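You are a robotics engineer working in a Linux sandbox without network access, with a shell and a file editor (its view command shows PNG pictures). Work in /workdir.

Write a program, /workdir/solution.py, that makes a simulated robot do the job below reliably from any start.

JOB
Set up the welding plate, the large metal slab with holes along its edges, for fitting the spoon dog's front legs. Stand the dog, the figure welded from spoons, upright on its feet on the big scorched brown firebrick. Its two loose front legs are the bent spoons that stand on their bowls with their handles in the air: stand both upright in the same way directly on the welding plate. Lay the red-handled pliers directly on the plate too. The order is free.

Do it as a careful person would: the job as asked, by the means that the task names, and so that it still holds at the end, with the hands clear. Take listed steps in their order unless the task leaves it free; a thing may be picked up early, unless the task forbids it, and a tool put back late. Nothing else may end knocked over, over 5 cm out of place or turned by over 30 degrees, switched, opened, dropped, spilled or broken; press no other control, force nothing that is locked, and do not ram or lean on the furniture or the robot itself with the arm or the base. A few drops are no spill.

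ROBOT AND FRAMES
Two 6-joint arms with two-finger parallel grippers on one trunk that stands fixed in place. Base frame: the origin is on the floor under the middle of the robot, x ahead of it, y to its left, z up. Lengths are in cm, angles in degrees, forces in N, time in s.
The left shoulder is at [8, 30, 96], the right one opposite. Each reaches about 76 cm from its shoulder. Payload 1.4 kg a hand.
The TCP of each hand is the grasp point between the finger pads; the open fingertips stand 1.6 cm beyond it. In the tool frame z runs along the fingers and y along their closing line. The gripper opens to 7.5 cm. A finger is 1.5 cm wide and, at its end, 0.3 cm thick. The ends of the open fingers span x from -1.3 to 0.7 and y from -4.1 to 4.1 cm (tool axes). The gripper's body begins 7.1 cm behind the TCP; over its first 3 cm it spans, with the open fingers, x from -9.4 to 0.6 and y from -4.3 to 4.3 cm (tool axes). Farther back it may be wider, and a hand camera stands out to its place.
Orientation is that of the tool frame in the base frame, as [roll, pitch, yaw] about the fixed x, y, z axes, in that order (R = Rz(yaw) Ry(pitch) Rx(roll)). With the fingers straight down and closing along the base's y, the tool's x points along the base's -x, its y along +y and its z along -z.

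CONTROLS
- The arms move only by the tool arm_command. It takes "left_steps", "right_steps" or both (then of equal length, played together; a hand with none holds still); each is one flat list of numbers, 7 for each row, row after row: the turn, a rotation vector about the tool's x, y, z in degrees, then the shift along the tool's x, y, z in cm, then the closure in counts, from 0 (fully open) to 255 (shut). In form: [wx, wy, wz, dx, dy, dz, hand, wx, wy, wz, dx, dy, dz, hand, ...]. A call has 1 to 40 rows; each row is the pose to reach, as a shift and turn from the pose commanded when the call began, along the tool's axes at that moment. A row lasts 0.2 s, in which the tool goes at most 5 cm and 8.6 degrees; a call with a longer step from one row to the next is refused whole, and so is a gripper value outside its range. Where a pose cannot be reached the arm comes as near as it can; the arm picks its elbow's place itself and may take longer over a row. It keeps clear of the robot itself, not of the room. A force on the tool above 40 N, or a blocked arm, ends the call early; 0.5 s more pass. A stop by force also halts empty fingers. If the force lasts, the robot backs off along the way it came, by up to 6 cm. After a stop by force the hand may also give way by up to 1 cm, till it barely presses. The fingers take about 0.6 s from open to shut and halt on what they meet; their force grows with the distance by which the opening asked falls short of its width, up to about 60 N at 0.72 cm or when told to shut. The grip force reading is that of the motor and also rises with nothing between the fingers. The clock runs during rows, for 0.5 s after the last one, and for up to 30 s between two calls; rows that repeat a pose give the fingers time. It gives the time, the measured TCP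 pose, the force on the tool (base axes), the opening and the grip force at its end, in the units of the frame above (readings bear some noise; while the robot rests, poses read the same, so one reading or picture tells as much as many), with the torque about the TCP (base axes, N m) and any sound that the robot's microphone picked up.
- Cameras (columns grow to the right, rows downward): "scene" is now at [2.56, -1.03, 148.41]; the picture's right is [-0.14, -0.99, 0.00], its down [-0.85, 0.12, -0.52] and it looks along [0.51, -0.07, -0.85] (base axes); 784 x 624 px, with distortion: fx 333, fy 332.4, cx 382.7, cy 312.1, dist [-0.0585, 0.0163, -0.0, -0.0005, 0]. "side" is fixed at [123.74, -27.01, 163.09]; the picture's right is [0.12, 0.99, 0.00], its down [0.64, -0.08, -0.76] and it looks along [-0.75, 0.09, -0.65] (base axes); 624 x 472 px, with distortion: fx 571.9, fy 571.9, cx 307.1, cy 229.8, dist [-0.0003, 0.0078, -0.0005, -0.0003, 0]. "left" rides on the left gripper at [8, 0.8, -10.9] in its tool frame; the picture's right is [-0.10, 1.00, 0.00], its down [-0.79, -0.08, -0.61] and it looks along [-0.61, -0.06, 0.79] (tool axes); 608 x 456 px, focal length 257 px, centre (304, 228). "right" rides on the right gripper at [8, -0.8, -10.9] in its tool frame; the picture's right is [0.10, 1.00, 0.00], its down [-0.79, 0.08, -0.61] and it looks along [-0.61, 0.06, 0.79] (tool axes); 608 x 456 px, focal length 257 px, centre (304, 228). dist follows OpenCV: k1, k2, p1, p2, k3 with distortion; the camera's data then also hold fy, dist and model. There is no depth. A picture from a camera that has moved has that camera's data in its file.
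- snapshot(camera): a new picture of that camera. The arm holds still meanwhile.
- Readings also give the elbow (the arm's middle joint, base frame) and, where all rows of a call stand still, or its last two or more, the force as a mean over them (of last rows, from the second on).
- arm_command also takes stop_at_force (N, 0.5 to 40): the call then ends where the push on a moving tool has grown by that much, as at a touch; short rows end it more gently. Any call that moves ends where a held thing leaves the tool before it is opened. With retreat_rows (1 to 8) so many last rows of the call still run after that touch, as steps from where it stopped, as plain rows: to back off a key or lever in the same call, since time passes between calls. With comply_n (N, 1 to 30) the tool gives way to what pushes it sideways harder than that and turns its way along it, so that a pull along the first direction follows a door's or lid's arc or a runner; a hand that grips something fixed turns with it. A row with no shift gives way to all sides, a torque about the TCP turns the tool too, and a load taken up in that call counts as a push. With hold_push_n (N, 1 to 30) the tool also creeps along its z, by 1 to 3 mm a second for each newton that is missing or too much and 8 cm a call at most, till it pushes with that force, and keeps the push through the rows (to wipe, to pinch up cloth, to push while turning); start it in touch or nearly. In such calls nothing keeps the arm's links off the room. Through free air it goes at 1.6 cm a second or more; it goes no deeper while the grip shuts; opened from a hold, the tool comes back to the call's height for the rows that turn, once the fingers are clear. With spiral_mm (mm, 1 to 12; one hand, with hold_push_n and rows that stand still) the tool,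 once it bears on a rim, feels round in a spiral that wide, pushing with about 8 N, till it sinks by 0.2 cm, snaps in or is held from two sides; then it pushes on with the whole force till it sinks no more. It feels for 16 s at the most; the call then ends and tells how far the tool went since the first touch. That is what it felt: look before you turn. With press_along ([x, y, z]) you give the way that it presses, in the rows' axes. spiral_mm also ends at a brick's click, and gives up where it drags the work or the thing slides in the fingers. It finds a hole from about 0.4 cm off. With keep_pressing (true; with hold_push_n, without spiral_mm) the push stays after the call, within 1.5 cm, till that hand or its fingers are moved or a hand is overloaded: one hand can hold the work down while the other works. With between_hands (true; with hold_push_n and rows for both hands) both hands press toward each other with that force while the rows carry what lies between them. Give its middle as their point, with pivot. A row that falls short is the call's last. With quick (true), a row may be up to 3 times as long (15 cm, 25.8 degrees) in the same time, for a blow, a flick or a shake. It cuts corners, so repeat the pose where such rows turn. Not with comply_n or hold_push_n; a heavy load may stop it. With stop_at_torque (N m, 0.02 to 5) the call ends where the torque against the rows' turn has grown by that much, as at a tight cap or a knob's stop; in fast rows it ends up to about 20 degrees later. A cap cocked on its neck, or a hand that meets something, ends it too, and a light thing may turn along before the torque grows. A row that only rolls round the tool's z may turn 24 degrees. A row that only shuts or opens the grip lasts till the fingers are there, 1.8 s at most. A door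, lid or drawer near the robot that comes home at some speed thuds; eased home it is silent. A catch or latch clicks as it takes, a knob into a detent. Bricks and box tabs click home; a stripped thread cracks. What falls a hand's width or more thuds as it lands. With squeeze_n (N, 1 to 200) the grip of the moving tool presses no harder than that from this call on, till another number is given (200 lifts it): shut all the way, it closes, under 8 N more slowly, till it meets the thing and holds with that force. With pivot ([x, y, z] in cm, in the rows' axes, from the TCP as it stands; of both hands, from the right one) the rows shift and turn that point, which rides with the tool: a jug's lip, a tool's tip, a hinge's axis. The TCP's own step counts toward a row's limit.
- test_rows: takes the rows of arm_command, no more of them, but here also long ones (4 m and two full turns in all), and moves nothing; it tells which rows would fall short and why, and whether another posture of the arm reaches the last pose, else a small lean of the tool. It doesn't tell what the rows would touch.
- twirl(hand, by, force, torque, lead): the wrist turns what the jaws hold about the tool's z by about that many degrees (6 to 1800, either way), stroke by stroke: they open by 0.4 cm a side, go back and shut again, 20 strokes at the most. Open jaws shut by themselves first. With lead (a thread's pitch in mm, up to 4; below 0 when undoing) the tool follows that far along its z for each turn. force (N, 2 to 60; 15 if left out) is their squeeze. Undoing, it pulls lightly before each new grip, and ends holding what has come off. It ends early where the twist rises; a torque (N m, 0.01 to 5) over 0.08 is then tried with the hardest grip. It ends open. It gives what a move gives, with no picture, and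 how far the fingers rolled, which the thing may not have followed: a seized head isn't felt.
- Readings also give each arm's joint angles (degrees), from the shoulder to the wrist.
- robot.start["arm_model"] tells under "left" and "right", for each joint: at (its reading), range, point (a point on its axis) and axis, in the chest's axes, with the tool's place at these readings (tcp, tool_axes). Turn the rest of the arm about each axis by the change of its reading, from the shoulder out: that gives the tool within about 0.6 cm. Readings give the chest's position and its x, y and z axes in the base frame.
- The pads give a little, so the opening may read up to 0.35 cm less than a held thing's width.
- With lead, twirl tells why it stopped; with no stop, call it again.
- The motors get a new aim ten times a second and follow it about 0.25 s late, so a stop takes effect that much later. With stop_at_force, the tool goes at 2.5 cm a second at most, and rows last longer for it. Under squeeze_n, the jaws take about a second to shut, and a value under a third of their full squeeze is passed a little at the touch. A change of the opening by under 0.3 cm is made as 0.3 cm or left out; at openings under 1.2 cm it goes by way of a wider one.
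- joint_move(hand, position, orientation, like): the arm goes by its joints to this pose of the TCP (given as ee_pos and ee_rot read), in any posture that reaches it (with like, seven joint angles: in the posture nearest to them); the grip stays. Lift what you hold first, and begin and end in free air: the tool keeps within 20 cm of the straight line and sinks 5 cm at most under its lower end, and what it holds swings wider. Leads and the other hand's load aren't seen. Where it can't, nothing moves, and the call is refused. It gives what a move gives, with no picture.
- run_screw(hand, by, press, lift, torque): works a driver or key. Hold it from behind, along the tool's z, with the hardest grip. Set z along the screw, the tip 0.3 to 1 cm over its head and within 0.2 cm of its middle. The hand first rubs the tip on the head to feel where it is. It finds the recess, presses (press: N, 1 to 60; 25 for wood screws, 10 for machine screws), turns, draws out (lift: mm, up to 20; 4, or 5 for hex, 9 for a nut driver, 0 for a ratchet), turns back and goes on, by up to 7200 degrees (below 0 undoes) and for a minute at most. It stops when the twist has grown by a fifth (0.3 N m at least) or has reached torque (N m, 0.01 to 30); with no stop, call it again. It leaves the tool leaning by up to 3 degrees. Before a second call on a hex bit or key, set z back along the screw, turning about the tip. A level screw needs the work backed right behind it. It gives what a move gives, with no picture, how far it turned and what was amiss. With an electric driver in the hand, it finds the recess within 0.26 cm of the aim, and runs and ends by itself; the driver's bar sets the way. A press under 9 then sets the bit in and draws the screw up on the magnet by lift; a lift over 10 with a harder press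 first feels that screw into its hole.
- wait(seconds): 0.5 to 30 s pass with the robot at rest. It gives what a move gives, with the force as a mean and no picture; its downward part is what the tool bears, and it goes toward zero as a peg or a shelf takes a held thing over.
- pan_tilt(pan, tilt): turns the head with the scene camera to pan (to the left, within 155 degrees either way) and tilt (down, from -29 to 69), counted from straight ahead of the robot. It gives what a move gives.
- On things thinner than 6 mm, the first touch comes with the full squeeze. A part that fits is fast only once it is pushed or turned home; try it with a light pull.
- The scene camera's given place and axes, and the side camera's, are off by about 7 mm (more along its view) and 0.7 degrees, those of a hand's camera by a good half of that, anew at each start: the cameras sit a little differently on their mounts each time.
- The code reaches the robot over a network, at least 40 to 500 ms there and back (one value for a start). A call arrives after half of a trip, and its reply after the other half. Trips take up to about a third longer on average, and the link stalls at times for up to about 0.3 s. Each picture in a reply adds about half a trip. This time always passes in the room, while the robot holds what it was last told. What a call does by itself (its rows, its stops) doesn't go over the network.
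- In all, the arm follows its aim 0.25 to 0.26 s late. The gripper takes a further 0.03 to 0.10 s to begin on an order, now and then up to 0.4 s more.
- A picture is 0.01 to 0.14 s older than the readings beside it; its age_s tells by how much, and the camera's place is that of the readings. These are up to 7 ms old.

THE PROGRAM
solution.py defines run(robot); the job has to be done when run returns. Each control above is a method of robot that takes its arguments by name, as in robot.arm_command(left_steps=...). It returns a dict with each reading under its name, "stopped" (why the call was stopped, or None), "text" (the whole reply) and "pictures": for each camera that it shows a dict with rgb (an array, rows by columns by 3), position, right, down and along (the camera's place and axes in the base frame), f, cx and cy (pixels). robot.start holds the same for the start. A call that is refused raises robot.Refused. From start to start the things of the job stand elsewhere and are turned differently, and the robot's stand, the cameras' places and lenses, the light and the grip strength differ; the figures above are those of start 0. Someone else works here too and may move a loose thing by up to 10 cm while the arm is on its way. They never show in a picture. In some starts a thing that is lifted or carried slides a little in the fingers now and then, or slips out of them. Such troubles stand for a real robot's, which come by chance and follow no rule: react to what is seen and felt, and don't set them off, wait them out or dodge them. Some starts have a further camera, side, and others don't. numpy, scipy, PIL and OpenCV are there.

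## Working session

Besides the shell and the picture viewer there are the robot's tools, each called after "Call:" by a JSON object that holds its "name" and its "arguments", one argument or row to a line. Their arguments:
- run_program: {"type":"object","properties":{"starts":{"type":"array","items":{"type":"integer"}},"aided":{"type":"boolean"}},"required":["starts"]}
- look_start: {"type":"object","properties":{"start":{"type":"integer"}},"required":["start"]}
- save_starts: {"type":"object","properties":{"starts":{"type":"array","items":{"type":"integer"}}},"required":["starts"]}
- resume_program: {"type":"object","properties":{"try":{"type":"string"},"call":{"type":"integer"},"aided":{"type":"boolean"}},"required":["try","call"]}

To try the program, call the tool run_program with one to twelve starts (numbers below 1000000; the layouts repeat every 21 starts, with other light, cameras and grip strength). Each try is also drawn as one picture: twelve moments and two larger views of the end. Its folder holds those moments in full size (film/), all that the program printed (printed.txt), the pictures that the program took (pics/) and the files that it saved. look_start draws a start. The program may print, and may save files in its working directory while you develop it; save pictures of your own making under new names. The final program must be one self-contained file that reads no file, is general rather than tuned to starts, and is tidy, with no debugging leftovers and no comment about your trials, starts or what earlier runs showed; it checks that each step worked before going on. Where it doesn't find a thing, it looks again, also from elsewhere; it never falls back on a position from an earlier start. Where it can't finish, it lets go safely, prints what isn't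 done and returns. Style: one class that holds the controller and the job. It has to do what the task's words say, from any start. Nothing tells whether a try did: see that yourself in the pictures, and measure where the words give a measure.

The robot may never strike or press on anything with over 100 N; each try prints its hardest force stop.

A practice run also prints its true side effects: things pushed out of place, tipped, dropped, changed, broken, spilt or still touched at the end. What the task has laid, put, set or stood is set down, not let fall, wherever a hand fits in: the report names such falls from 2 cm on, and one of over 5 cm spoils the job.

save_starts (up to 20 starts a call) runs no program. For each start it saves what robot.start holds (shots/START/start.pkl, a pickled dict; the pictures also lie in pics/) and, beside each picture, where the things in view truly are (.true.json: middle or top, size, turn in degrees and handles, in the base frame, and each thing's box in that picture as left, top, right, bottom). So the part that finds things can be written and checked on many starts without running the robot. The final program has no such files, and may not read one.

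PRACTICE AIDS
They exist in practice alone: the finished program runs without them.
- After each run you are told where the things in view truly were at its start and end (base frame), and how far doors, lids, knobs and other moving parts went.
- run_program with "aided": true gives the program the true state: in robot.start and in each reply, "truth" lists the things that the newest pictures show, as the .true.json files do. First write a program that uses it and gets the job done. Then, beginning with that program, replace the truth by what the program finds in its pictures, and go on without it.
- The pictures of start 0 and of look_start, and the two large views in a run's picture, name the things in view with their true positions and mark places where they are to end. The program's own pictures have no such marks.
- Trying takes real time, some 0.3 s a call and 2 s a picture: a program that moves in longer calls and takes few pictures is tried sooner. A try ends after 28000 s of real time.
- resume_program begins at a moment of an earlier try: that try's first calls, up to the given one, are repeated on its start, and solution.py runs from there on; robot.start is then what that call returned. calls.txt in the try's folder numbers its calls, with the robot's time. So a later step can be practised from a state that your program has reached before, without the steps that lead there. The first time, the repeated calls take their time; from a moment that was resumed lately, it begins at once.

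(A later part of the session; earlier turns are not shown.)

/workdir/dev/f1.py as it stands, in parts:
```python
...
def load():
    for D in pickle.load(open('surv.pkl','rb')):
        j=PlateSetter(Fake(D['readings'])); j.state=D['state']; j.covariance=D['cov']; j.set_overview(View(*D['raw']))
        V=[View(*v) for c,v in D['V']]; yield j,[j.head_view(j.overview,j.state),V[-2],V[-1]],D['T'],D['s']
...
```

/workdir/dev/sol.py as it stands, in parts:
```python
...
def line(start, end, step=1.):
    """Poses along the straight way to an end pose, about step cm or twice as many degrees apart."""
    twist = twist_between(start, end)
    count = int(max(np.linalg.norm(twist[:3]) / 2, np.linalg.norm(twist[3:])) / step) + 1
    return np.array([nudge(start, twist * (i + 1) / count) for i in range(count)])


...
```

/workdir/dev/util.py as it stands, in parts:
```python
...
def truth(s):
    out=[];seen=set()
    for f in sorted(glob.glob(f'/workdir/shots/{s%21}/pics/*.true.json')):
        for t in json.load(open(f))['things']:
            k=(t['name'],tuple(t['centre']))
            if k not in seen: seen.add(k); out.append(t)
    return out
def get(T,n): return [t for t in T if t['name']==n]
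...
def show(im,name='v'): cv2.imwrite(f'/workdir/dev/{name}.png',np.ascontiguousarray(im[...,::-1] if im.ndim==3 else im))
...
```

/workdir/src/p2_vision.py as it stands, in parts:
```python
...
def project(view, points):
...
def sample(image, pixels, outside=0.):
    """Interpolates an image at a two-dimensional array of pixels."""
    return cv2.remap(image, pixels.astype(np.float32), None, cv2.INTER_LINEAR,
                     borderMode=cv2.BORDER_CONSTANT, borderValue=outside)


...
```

View /workdir/start0/pics/000_scene.png

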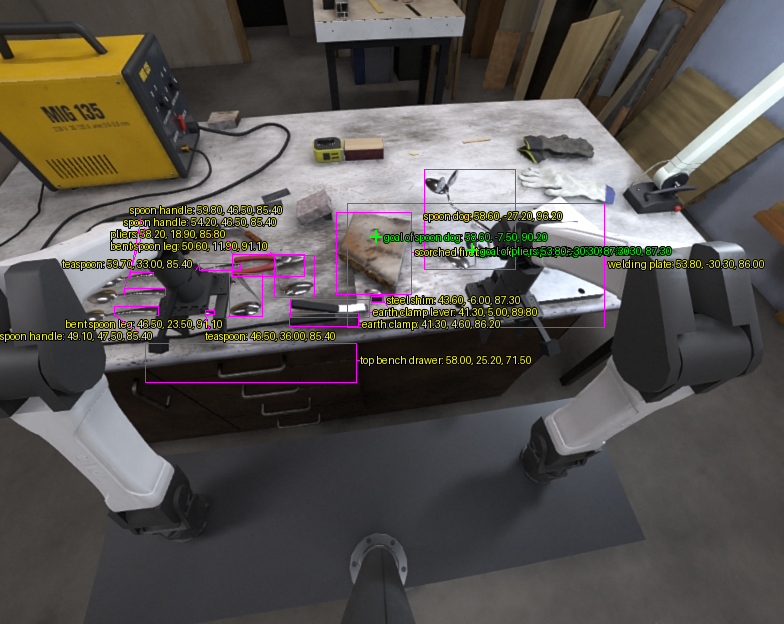

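```bash
cd /workdir; cat dev/f1.py dev/f3.py dev/f4.py dev/f5.py dev/r1.py dev/t2.py dev/util.py; ls runs; ls runs/011_start1; ls runs/011_start1/pics
```

```text
from r1 import *
def load():
    for D in pickle.load(open('surv.pkl','rb')):
        j=PlateSetter(Fake(D['readings'])); j.state=D['state']; j.covariance=D['cov']; j.set_overview(View(*D['raw']))
        V=[View(*v) for c,v in D['V']]; yield j,[j.head_view(j.overview,j.state),V[-2],V[-1]],D['T'],D['s']
if __name__=='__main__':
  for j,views,T,s in load():
    x,y=np.meshgrid(np.arange(33,76,.7),np.arange(-55,48,.7)); P=np.c_[x.ravel(),y.ravel(),np.zeros(x.size)]
    P[:,2]=j.plate_pose()[2,3]-2*(inside_by(j.plate_corners(),P)<0)
    for n in SHAPES:
        t=time.time(); C=candidates(views[0],SHAPES[n],P,range(0,360,12),16); t1=time.time()-t
        R=[climb(lambda f,sg:shape_score(views,SHAPES[n],f,sg),F,[0,0,6,.5,.5,0],(1.6,1.),j.rng,count=60)+(i,) for i,F in enumerate(C)]
        R.sort(key=lambda r:-r[0]); out=[]; seen=[]
        for sc,F,i in R:
            if any(alike(F,o,1,15) for o in seen): continue
            seen.append(F); k=[q for q,G in enumerate(T[n]) if alike(F,G,1.5,15)]
            out.append('%.2f%s'%(sc,'*%d(%.1f,%.0f)'%(i,np.linalg.norm((F-T[n][k[0]])[:2,3]),twist_between(F,T[n][k[0]])[2]) if k else '[%d,%d]'%tuple(F[:2,3])))
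        print(s[-4:],n,'%.1f %.1f'%(t1,time.time()-t-t1),' '.join(out[:5 if n=='leg' else 3]))
from f1 import *
import sol
for j,views,T,s in load():
    head=views[0]; g=channel(head,'grey'); busy=np.sqrt(np.maximum(blurred((blurred(g,.8)-blurred(g,5))**2,head.focal[0]/65),0))
    for n,(grid,sg,sp,K,thr) in dict(brick=(1.3,2.5,1.5,12,0),dog=(.8,1.8,1.8,12,.13),pliers=(.8,1.8,1.3,12,.13),leg=(.5,1.3,1.,36,.13)).items():
        x,y=np.meshgrid(np.arange(32,76,grid),np.arange(-60,48,grid)); P=np.c_[x.ravel(),y.ravel(),np.zeros(x.size)]
        P[:,2]=j.plate_pose()[2,3]-2*(inside_by(j.plate_corners(),P)<0)
        b=sample(busy,project(head,P)[None])[0]; keep=b>=thr
        if n=='leg': keep&=np.linalg.norm(P-T['dog'][0][:3,3],axis=1)>6
        t=time.time(); C=candidates(views if n=='leg' else views[:1],SHAPES[n],np.eye(4),P[keep],sg,sp,K); t1=time.time()-t
        R=[climb(lambda f,sg:shape_score(views,SHAPES[n],f,sg),F,[0,0,6,.6,.6,0],(1.6,1.),j.rng,count=60)+(i,) for i,F in enumerate(C)]
        R.sort(key=lambda r:-r[0]); out=[]; seen=[]
        for sc,F,i in R:
            if any(alike(F,o,4,180) for o in seen): continue
            seen.append(F); k=[q for q,G in enumerate(T[n]) if alike(F,G,1.5,15)]
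            out.append('%.2f%s'%(sc,'*%d'%i if k else '[%d,%d]'%tuple(F[:2,3])))
        print(s[-4:],n,'%.2f'%keep.mean(),sample(busy,project(head,np.array([F[:3,3] for F in T[n]]))[None])[0],'%.1f %.1f'%(t1,time.time()-t-t1),' '.join(out[:4 if n=='leg' else 2]))
from f1 import *
ims=[]; W=[]
for j,views,T,s in load():
    t=time.time(); j.find_things(views); t1=time.time(); j.map_clutter(views); t2=time.time()
    err=[min(np.linalg.norm((F-G)[:2,3])+abs(twist_between(F,G)[2])/10 for G in T[KINDS[n]]) for n,F in j.things.items()]
    print(s[-4:],np.array(err),'%.1f %.1f'%(t1-t,t2-t1),len(j.other_balls),j.bench.round().tolist())
    im=np.zeros((60*4,130*4,3),np.uint8)+40; px=lambda p:np.int32(np.c_[(65-p[:,1])*4,(85-p[:,0])*4])
    for c,top in j.slabs(): cv2.polylines(im,[px(c)],True,(255,255,255))
    B=np.vstack([j.other_balls]+[j.balls_of(n) for n in j.things if n!='brick']); B=B[np.argsort(B[:,2])]
    col=cv2.applyColorMap(np.uint8(np.clip((B[:,2]-85)*25,0,255))[None],cv2.COLORMAP_JET)[0,:,::-1]
    for p,c in zip(px(B),col): cv2.circle(im,tuple(map(int,p)),1,tuple(map(int,c)),-1)
    ims.append(im); W.append((s,j.things,j.other_balls))
pickle.dump(W,open('world.pkl','wb'))
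show(tile(ims,1040))
from r1 import *
from scipy.optimize import minimize
DD=pickle.load(open('surv.pkl','rb')); S=[]
for D in DD:
    j=PlateSetter(Fake(D['readings'])); j.state=D['state']; F=j.plate_pose()@standing(-12.5,34.9,-2,-90)
    V=[View(*v) for c,v in D['V']]; S.append((F,[j.head_view(View(*D['raw']),j.state),V[0],V[1],V[3],V[4]]))
def parts(p): return [Strip([(p[0],p[8],p[1],p[4]),(p[2],p[8],p[3],p[4])],p[5],'dark'),Strip([(p[6],p[8],p[7],p[4]),(p[9],p[8],p[10],p[4])],p[5],'dark'),
   *(Rim([(p[2]-.3,p[8]+p[4]*.7,p[3]+.3),(p[2]-.3,p[8]-p[4]*.7,p[3]+.3)][::-1],'dark',2),Rim([(p[9]-.3,p[8]+p[4]*.7,p[10]+.3),(p[9]-.3,p[8]-p[4]*.7,p[10]+.3)][::-1],'dark',2))]
for F,V in S:
    for v in V: v.cache['dark']=-channel(v,'grey')
def sc(p,sg): return np.mean([shape_score(V,parts(p),F[None],sg)[0] for F,V in S])
p=np.array([1.5,4.2,-8,7.5,.9,.6,1,1.5,0,-9,.9]); rng=np.random.default_rng(0)
for sg,st in ((3,.5),(2,.3),(1.2,.15)):
    b=sc(p,sg)
    for i in range(250):
        q=p+rng.normal(size=11)*st*(rng.random(11)<.3); c=sc(q,sg)
        if c>b: b,p=c,q
    print(b,p)
show(tile([draw(v,None,F,2,40,parts(p))[::(1 if i==0 else -1),::(1 if i==0 else -1)] for F,V in S[1:3] for i,v in enumerate(V)],1400,220))
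import sys,pickle,time,glob
from util import show,truth,get,start
from sol import *
from t2 import draw,tile,true_frames,in_est
np.set_printoptions(precision=2,suppress=True,linewidth=200)
class Fake:
    def __init__(s,st): s.start=st
    def snapshot(s,camera): return s.next
def shots(d):
    """yields (j, camera) with j's readings set as at that snapshot"""
    st,L=pickle.load(open(d+'/log.pkl','rb')); r=Fake(st); j=PlateSetter(r); j.truth=st.get('truth')
    for n,k,rep in L:
        if 'truth' in rep: j.truth=rep['truth']
        if n=='snapshot':
            r.next=rep; yield j,k['camera']
        else:
            j.readings=rep
            for h in HANDS:
                if h+'_steps' in k: j.closure[h]=k[h+'_steps'][-1]
RUNS=sorted(glob.glob('../runs/011_*'))
if __name__=='__main__':
    ims=[]
    for d in RUNS:
        j,c=next(shots(d)); raw=j.head_snapshot(); px=j.find_holes(raw); ok=j.locate_plate(raw)
        im=raw.rgb.copy(); im[raw.hidden>0,1]=np.minimum(im[raw.hidden>0,1],190)+60
        for p in px: cv2.circle(im,tuple(map(int,p)),7,(255,0,0),1)
        ims.append(im[130:420,110:710]); print(d,len(px),ok)
    show(tile(ims[:6],1200))
from t1 import *
import os
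def draw(view,name,frame,scale=3,pad=15,parts=None):
    eye=apply(inverse(frame),view.frame[:3,3]); e=outline(parts or SHAPES[name],eye,1.0*np.linalg.norm(eye)/view.focal[0],.3)
    px=project(view,apply(frame,e.points)); lo=np.maximum(px.min(0)-pad,0).astype(int); hi=np.minimum(px.max(0)+pad,view.rgb.shape[1::-1]).astype(int)
    if (hi-lo).min()<5: return np.zeros((10,10,3),np.uint8)
    im=cv2.resize(view.rgb[lo[1]:hi[1],lo[0]:hi[0]],None,fx=scale,fy=scale,interpolation=cv2.INTER_CUBIC)
    for p in (px-lo+.5)*scale-.5: cv2.circle(im,(int(round(p[0])),int(round(p[1]))),1,(0,255,0),-1)
    return im
def tile(ims,W=1800,H=None):
    if H: ims=[cv2.resize(i,None,fx=min(H/i.shape[0],2*H/i.shape[1]),fy=min(H/i.shape[0],2*H/i.shape[1]),interpolation=cv2.INTER_AREA) for i in ims]
    rows=[[]]
    for i in ims:
        if sum(a.shape[1] for a in rows[-1])+i.shape[1]>W: rows.append([])
        rows[-1].append(i)
    out=[]
    for r in rows:
        h=max(a.shape[0] for a in r); r=np.hstack([np.pad(a,((0,h-a.shape[0]),(0,0),(0,0))) for a in r]); out.append(np.pad(r,((0,0),(0,W-r.shape[1]),(0,0))))
    return np.vstack(out)
OFF={'leg':('bent spoon leg',(-.45,0)),'dog':('spoon dog',(5,0)),'pliers':('pliers',(0,1.)),'brick':('scorched firebrick',(1.7,.7))}
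def true_frames(T,name):
    n,o=OFF[name]
    return [standing(*t['centre'][:2],round(t['foot_top_z'][0]),t['yaw']+(90 if name=='brick' else 0))@pose((*o,0)) for t in get(T,n)]
def in_est(j,T,F):
    c=get(T,'welding plate')[0]['centre']; return j.plate_pose()@inverse(standing(c[0],c[1],87,0))@F
if __name__=='__main__':
    D=[]
    for d in['003_start0','004_start0','004_start2','004_start4','004_start8']:
        s=int(d.split('start')[1]); L=pickle.load(open(f'../runs/{d}/log.pkl','rb'))
        if 'last' not in L[0]:
            from util import toolof,Cam,rpy
            last=dict(start(s)); 
            for e in L[2:4]:
                p,R=toolof(Cam(e['reply']['pictures'][e['cam']]),e['cam']); last[e['cam']+'_ee_pos']=p; last[e['cam']+'_ee_rot']=rpy(R)
            last.pop('pictures')
            for e in L: e['last']=last
            pickle.dump(L[1:],open(f'../runs/{d}/log.pkl','wb')); L=L[1:]
        j,out=replay('../runs/'+d,False)
        # second pass with settled state
        views=[('scene','a',j.head_view(j.overview,j.state))]; rel=lambda v:v._replace(frame=inverse(j.plate_pose())@v.frame,cache={})
        views=[(a,b,rel(v)) for a,b,v in views]
        for e in L[1:]:
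            if str(e['tag']).startswith('g'): continue
            j.robot.next=e['reply']; j.readings=e['last']; j.closure[e['cam']]=0; v,ok=j.hand_look(e['cam'])
            if ok: views.append((e['cam'],e['tag'],rel(v)))
        D.append((s,[(a,b,tuple(v)) for a,b,v in views])); print(d,len(views),j.state[:10])
    pickle.dump(D,open('views.pkl','wb'))
import sys,glob,json,pickle
sys.path.insert(0,'/workdir/dev')
from base import *
def truth(s):
    out=[];seen=set()
    for f in sorted(glob.glob(f'/workdir/shots/{s%21}/pics/*.true.json')):
        for t in json.load(open(f))['things']:
            k=(t['name'],tuple(t['centre']))
            if k not in seen: seen.add(k); out.append(t)
    return out
def get(T,n): return [t for t in T if t['name']==n]
def start(s): return pickle.load(open(f'/workdir/shots/{s}/start.pkl','rb'))
def ortho(cam,x0,x1,y0,y1,z,res,img=None):
    # rows: x from x1 down to x0; cols: y from y1 down to y0
    X,Y=np.meshgrid(np.arange(x1,x0,-res),np.arange(y1,y0,-res),indexing='ij')
    P=np.stack([X,Y,np.full_like(X,z)],-1)
    uv=cam.proj(P).astype(np.float32); uv[((P-cam.o)@cam.R[2])<1]=-99
    return cv2.remap(cam.rgb if img is None else img,uv[...,0],uv[...,1],cv2.INTER_LINEAR)
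def show(im,name='v'): cv2.imwrite(f'/workdir/dev/{name}.png',np.ascontiguousarray(im[...,::-1] if im.ndim==3 else im))
from scipy.optimize import least_squares
import copy
HOLES=np.array([[x,y,0] for x in(-13.95,13.95) for y in(20.76,6.62,-7.82,-23.25)])
def moved(cam,v,pivot=None):
    c=copy.copy(cam); Q=fromrv(v[:3]); c.R=cam.R@Q.T
    c.o=(cam.o if pivot is None else pivot+Q@(cam.o-pivot))+v[3:]; return c
def gray(im): return cv2.cvtColor(im,cv2.COLOR_RGB2GRAY).astype(np.float32)
def calib_fixed(cam,pc):
    """scene/side camera from holes; pc: plate centre"""
    res=.1;o=gray(ortho(cam,pc[0]-20,pc[0]+20,pc[1]-33,pc[1]+33,87,res)); l=np.log(o+10)
    r=cv2.GaussianBlur(l,(0,0),12)-cv2.GaussianBlur(l,(0,0),4)
    px=np.c_[(33-HOLES[:,1])/res,(20-HOLES[:,0])/res].round().astype(int)
    rr=np.clip(r,0,.5); S=sum(rr[y-30:y+31,x-30:x+31] for x,y in px); dy,dx=np.array(np.unravel_index(S.argmax(),S.shape))-30
    P=[];U=[]
    for h,(x,y) in zip(HOLES,px+[dx,dy]):
        w=r[y-8:y+9,x-8:x+9]; j,i=np.unravel_index(w.argmax(),w.shape); y+=j-8;x+=i-8
        w=o[y-13:y+14,x-13:x+14]; bg=np.median(np.r_[w[0],w[-1],w[:,0],w[:,-1]]); ring=np.r_[w[1],w[-2],w[:,1],w[:,-2]]
        m=np.clip((bg*.7-w)/(bg*.4),0,1)
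        if 90<m.sum()<260 and ring.min()>bg*.6:
            Y,X=np.mgrid[-13:14,-13:14]; q=[pc[0]+20-(y+(m*Y).sum()/m.sum())*res,pc[1]+33-(x+(m*X).sum()/m.sum())*res,87]
            P.append(h+[pc[0],pc[1],87]);U.append(cam.proj(q))
    P=np.array(P);U=np.array(U)
    f=lambda v:np.r_[(moved(cam,v).proj(P)-U).ravel()/.3,v[:3]/.5,v[3:]/.5]
    v=least_squares(f,np.zeros(6)).x
    return moved(cam,v),v,len(P),np.abs(f(v)[:-6]).max()*.3
def surf(cam,uv,pc):
    a=cam.hit(uv,87); on=(abs(a[:,0]-pc[0])<15.45)&(abs(a[:,1]-pc[1])<28.7)
    b=cam.hit(uv,85); b[on]=a[on]
    ok=(cam.ray(uv)[:,2]<-.2)&(b[:,0]>pc[0]-17)&(b[:,0]<pc[0]+50)&(abs(b[:,1]-pc[1]-20)<70)
    return b,ok
def hpf(g,s1=.7,s2=4):
    l=np.log(g+12); return cv2.GaussianBlur(l,(0,0),s1)-cv2.GaussianBlur(l,(0,0),s2)
def register(cam,ref,pc,tcp,v0=None):
    g=cv2.pyrDown(gray(cam.rgb)); A=np.tanh(hpf(g)*12); v=np.zeros(6) if v0 is None else v0
    rg=gray(ref.rgb); Y,X=np.mgrid[0:456,0:608]; uv=np.c_[X.ravel(),Y.ravel()]
    for R in(22,6,3):
        c=moved(cam,v,tcp); P,ok=surf(c,uv,pc); m=ref.proj(P).astype(np.float32).reshape(456,608,2)
        B=np.tanh(hpf(cv2.pyrDown(cv2.remap(rg,m[...,0],m[...,1],cv2.INTER_CUBIC)))*12); ok=ok.reshape(456,608)[::2,::2]; P=P.reshape(456,608,3)[::2,::2]
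        Ap=cv2.copyMakeBorder(A,R,R,R,R,cv2.BORDER_CONSTANT); h=10; W=[];U=[]
        for y in range(h,228-h,7):
            for x in range(h,304-h,7):
                if not ok[y-h:y+h+1,x-h:x+h+1].all(): continue
                r=cv2.matchTemplate(Ap[y-h:y+h+1+2*R,x-h:x+h+1+2*R],B[y-h:y+h+1,x-h:x+h+1],cv2.TM_CCOEFF_NORMED)
                _,s,_,(i,j)=cv2.minMaxLoc(r)
                if s>.55 and 0<i<2*R and 0<j<2*R:
                    sub=lambda a,b,c:.5*(a-c)/(a-2*b+c-1e-9)
                    W.append(P[y,x]);U.append([2*(x+i-R+sub(*r[j,i-1:i+2])),2*(y+j-R+sub(*r[j-1:j+2,i]))])
        W=np.array(W);U=np.array(U)
        if len(W)<8: return None
        if R>10:
            d0=(W-c.o);d0/=np.linalg.norm(d0,axis=1,keepdims=True); d1=c.ray(U); best=-1; rng=np.random.default_rng(0)
            for _ in range(200):
                k=rng.choice(len(W),2,replace=False); Q=Rot.align_vectors(d0[k],d1[k])[0]
                n=(np.linalg.norm(Q.apply(d1)-d0,axis=1)<.02)
                if n.sum()>best: best=n.sum();keep=n
            W=W[keep];U=U[keep]
        sc=3. if R>10 else 1.
        def f(v):
            e=(moved(cam,v,tcp).proj(W)-U)/sc; n=np.linalg.norm(e,axis=1,keepdims=True)+1e-9
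            return np.r_[(e/n*np.sqrt(np.log1p(n*n))).ravel(),v[:3]/5,v[3:]/1.5]
        v=least_squares(f,v).x
    e=np.linalg.norm(moved(cam,v,tcp).proj(W)-U,axis=1)
    return v,len(W),(e<1.5).sum()
_d=start(0); MOUNT={}
for _h in('left','right'):
    _c=Cam(_d['pictures'][_h]); _R=mat(_d[_h+'_ee_rot']); MOUNT[_h]=(_R.T@(_c.o-np.array(_d[_h+'_ee_pos'])),_c.R@_R)
def toolof(cam,h):
    o,M=MOUNT[h]; R=cam.R.T@M; return cam.o-R@o,R
def plane_view(cam,o,u,v,ur,vr,res,grid=1):
    A,B=np.meshgrid(np.arange(ur[0],ur[1],res),np.arange(vr[1],vr[0],-res))
    P=np.array(o)+A[...,None]*u+B[...,None]*v
    uv=cam.proj(P).astype(np.float32); im=cv2.remap(cam.rgb,uv[...,0],uv[...,1],cv2.INTER_CUBIC)
    if grid:
        for a in range(int(np.ceil(ur[0])),int(ur[1])+1):
            for b in range(int(np.ceil(vr[0])),int(vr[1])+1):
                if a%grid==0 and b%grid==0:
                    cv2.circle(im,(int(round((a-ur[0])/res)),int(round((vr[1]-b)/res))),2 if (a%5==0 and b%5==0) else 1,(255,0,0) if a==0 or b==0 else (0,200,255),-1)
    return im
def ax(y): return np.array([np.cos(np.radians(y)),np.sin(np.radians(y)),0])
Z=np.array([0,0,1.])
003_start0
004_start0
004_start2
004_start4
004_start8
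005_start0
006_start0
007_start0
008_start4
009_start4
011_start1
011_start11
011_start12
011_start20
011_start27
011_start9
calls.txt
film
film.png
log.pkl
pics
printed.txt
solution.py
000_left.json
000_left.png
000_right.json
000_right.png
000_scene.json
000_scene.png
000_side.json
000_side.png
005_scene.json
005_scene.png
007_left.json
007_left.png
010_left.json
010_left.png
014_right.json
014_right.png
016_right.json
016_right.png
019_left.json
019_left.png
020_right.json
020_right.png
```

```bash
cd /workdir; ls shots/0 shots/0/pics; python3 -c "
import json,glob
f=glob.glob('shots/0/pics/*scene*.true.json')[0]
for t in json.load(open(f)):
    print(t)
" | cut -c1-420
```

```text
shots/0:
pics
start.pkl

shots/0/pics:
000_left.json
000_left.png
000_left.true.json
000_right.json
000_right.png
000_right.true.json
000_scene.json
000_scene.png
000_scene.true.json
000_side.json
000_side.png
000_side.true.json
time_s
things
```

```bash
cd /workdir/dev; export OMP_NUM_THREADS=1 OPENBLAS_NUM_THREADS=1; python3 -c "
from util import *
for t in truth(0):
    print(t['name'],t['centre'],t.get('size'),t.get('yaw'),t.get('foot_top_z'))
" | cut -c1-200; python3 - <<'E'
import sys; sys.path.insert(0,'/workdir/dev')
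from f1 import *
for j,views,T,s in load():
    head=views[0]
    x,y=np.meshgrid(np.arange(82,28,-.1),np.arange(55,-65,-.1),indexing='ij')
    im=sample(head.rgb,project(head,np.dstack([x,y,np.full_like(x,86)])))
    for a in range(30,81,10): cv2.line(im,(0,(82-a)*10),(15,(82-a)*10),(255,0,0),2); cv2.putText(im,str(a),(18,(82-a)*10+4),0,.5,(255,0,0),1)
    for b in range(-60,51,10): cv2.putText(im,str(b),((55-b)*10-10,530),0,.5,(255,0,0),1)
    if s.endswith('12'): show(im); print(s)
E
```

```text
spoon dog [58.6, -27.2, 96.2] [24.4, 10.4, 18.4] -152.0 [87.0, 105.4]
scorched firebrick [56.9, -8.2, 88.5] [19.2, 25.8, 3.0] -90.0 [87.0, 89.9]
bent spoon leg [50.6, 11.9, 91.1] [7.7, 4.1, 12.1] 98.0 [85.0, 97.1]
welding plate [53.8, -30.3, 86.0] [57.4, 30.9, 2.0] -90.0 [85.0, 87.0]
bent spoon leg [46.5, 23.5, 91.1] [7.7, 4.1, 12.1] -89.0 [85.0, 97.1]
pliers [58.2, 18.9, 85.8] [17.3, 4.0, 1.6] -90.0 [84.8, 86.7]
teaspoon [46.5, 36.0, 85.4] [13.6, 2.8, 0.7] -90.0 [85.0, 85.7]
teaspoon [54.9, 33.5, 85.4] [13.6, 2.8, 0.7] -93.0 [85.0, 85.7]
spoon handle [49.1, 47.5, 85.4] None None None
teaspoon [59.7, 33.0, 85.4] [13.6, 2.8, 0.7] -86.0 [85.0, 85.7]
spoon handle [54.2, 46.5, 85.4] None None None
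earth clamp [41.3, 4.6, 86.2] [17.9, 1.8, 2.4] -90.0 [85.0, 87.4]
earth clamp lever [41.3, 5.0, 89.8] None None None
top bench drawer [58.0, 25.2, 71.5] None None None
spoon handle [59.8, 46.5, 85.4] None None None
steel shim [43.6, -6.0, 87.3] [2.7, 1.1, 0.6] -98.0 [87.0, 87.6]
../runs/011_start12
```

View /workdir/dev/v.png

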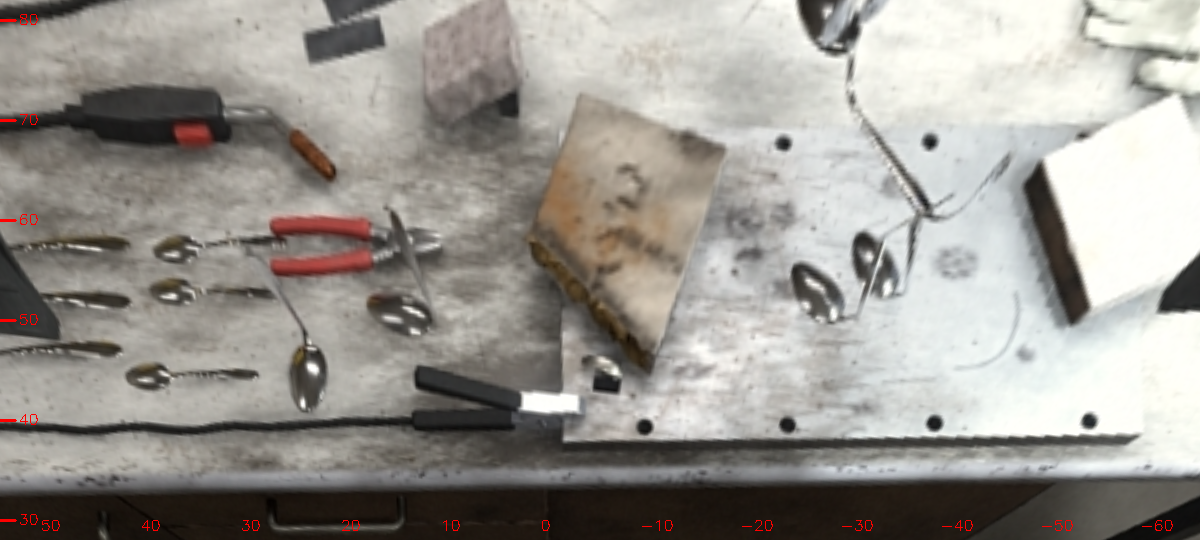

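```bash
cd /workdir/dev; python3 - <<'E'
import pickle
st,L=pickle.load(open('../runs/011_start1/log.pkl','rb'))
print(L[0][2]['text']); print(L[0][2].keys()); print('-----'); print(L[-1][2]['text'])
E
cat ../runs/011_start1/calls.txt | cut -c1-150 | head -30
```

```text
time_s: 3.4
left_ee_pos: [35.93, 36.88, 108.92]
left_ee_rot: [179.8, 31.8, 155.4]
left_contact_force: [-2.5, -3.3, -4.0]
left_wrist_torque: [0.03, -0.03, 0.0]
left_gripper_width: 7.5
left_gripper_force: 0.1
left_joint angles: [-19.4, -3.0, 0.0, 84.0, 74.8, 68.7, -39.3]
left_elbow: [6.6, 30.21, 122.39]
right_ee_pos: [30.53, -29.99, 88.38]
right_ee_rot: [-179.6, -0.1, -179.5]
right_contact_force: [-0.5, 0.0, 0.5]
right_wrist_torque: [0.0, 0.01, 0.0]
right_gripper_width: 7.5
right_gripper_force: 0.0
right_joint angles: [0.3, 8.1, 0.0, 118.4, 53.6, 90.4, -0.2]
right_elbow: [11.71, -30.0, 122.1]
left joints allow a turn about the tool's z of: [80.0, -170.0]
chest position: [-0.01, -0.01, 96.0]
chest axes: [[1.0, 0.0, 0.0], [0.0, 1.0, 0.0], [0.0, 0.0, 1.0]]
head pan, tilt: [-8.3, 45.9]
dict_keys(['stopped', 'text', 'time_s', 'left_ee_pos', 'left_ee_rot', 'left_contact_force', 'left_wrist_torque', 'left_gripper_width', 'left_gripper_force', 'left_joint angles', 'left_elbow', 'right_ee_pos', 'right_ee_rot', 'right_contact_force', 'right_wrist_torque', 'right_gripper_width', 'right_gripper_force', 'right_joint angles', 'right_elbow', "left joints allow a turn about the tool's z of", 'chest position', 'chest axes', 'head pan, tilt', 'truth', 'pictures'])
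-----
time_s: 32.2
left_ee_pos: [36.79, 36.34, 114.44]
left_ee_rot: [178.8, 32.3, 154.8]
left_contact_force: [-4.8, -2.5, -7.8]
left_wrist_torque: [0.05, -0.05, -0.01]
left_gripper_width: 7.5
left_gripper_force: 0.1
left_joint angles: [-17.6, 4.0, 0.0, 62.8, 87.4, 69.7, -37.7]
left_elbow: [9.71, 31.2, 122.3]
left hand out of reach, approached as far as the arm can: row 4 (row 4: joint 4 at its end (1 is at the shoulder); short by 1.2 cm and 1.0 degrees)
right_ee_pos: [35.63, -45.13, 108.5]
right_ee_rot: [177.8, 31.6, -164.8]
right_contact_force: [0.9, 0.8, 0.9]
right_wrist_torque: [-0.06, -0.01, -0.07]
right_gripper_width: 7.5
right_gripper_force: 0.0
right_joint angles: [-34.3, 5.3, 0.0, 76.0, 78.7, 65.0, -45.7]
right_elbow: [9.68, -32.5, 122.28]
left joints allow a turn about the tool's z of: [80.0, -10.0]
chest position: [-0.01, -0.01, 96.0]
chest axes: [[1.0, 0.0, 0.0], [0.0, 1.0, 0.0], [0.0, 0.0, 1.0]]
head pan, tilt: [-8.0, 52.1]
1 3.4 s arm_command
2 6.6 s arm_command
3 8.1 s pan_tilt
4 8.4 s snapshot
5 11.1 s arm_command
6 11.5 s snapshot
7 14.7 s arm_command
8 15.1 s snapshot
9 18.5 s arm_command
10 20.6 s arm_command
11 21.0 s snapshot
12 24.3 s arm_command
13 24.8 s snapshot
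14 28.5 s arm_command
15 28.9 s snapshot
16 29.9 s snapshot
17 32.2 s arm_command
```

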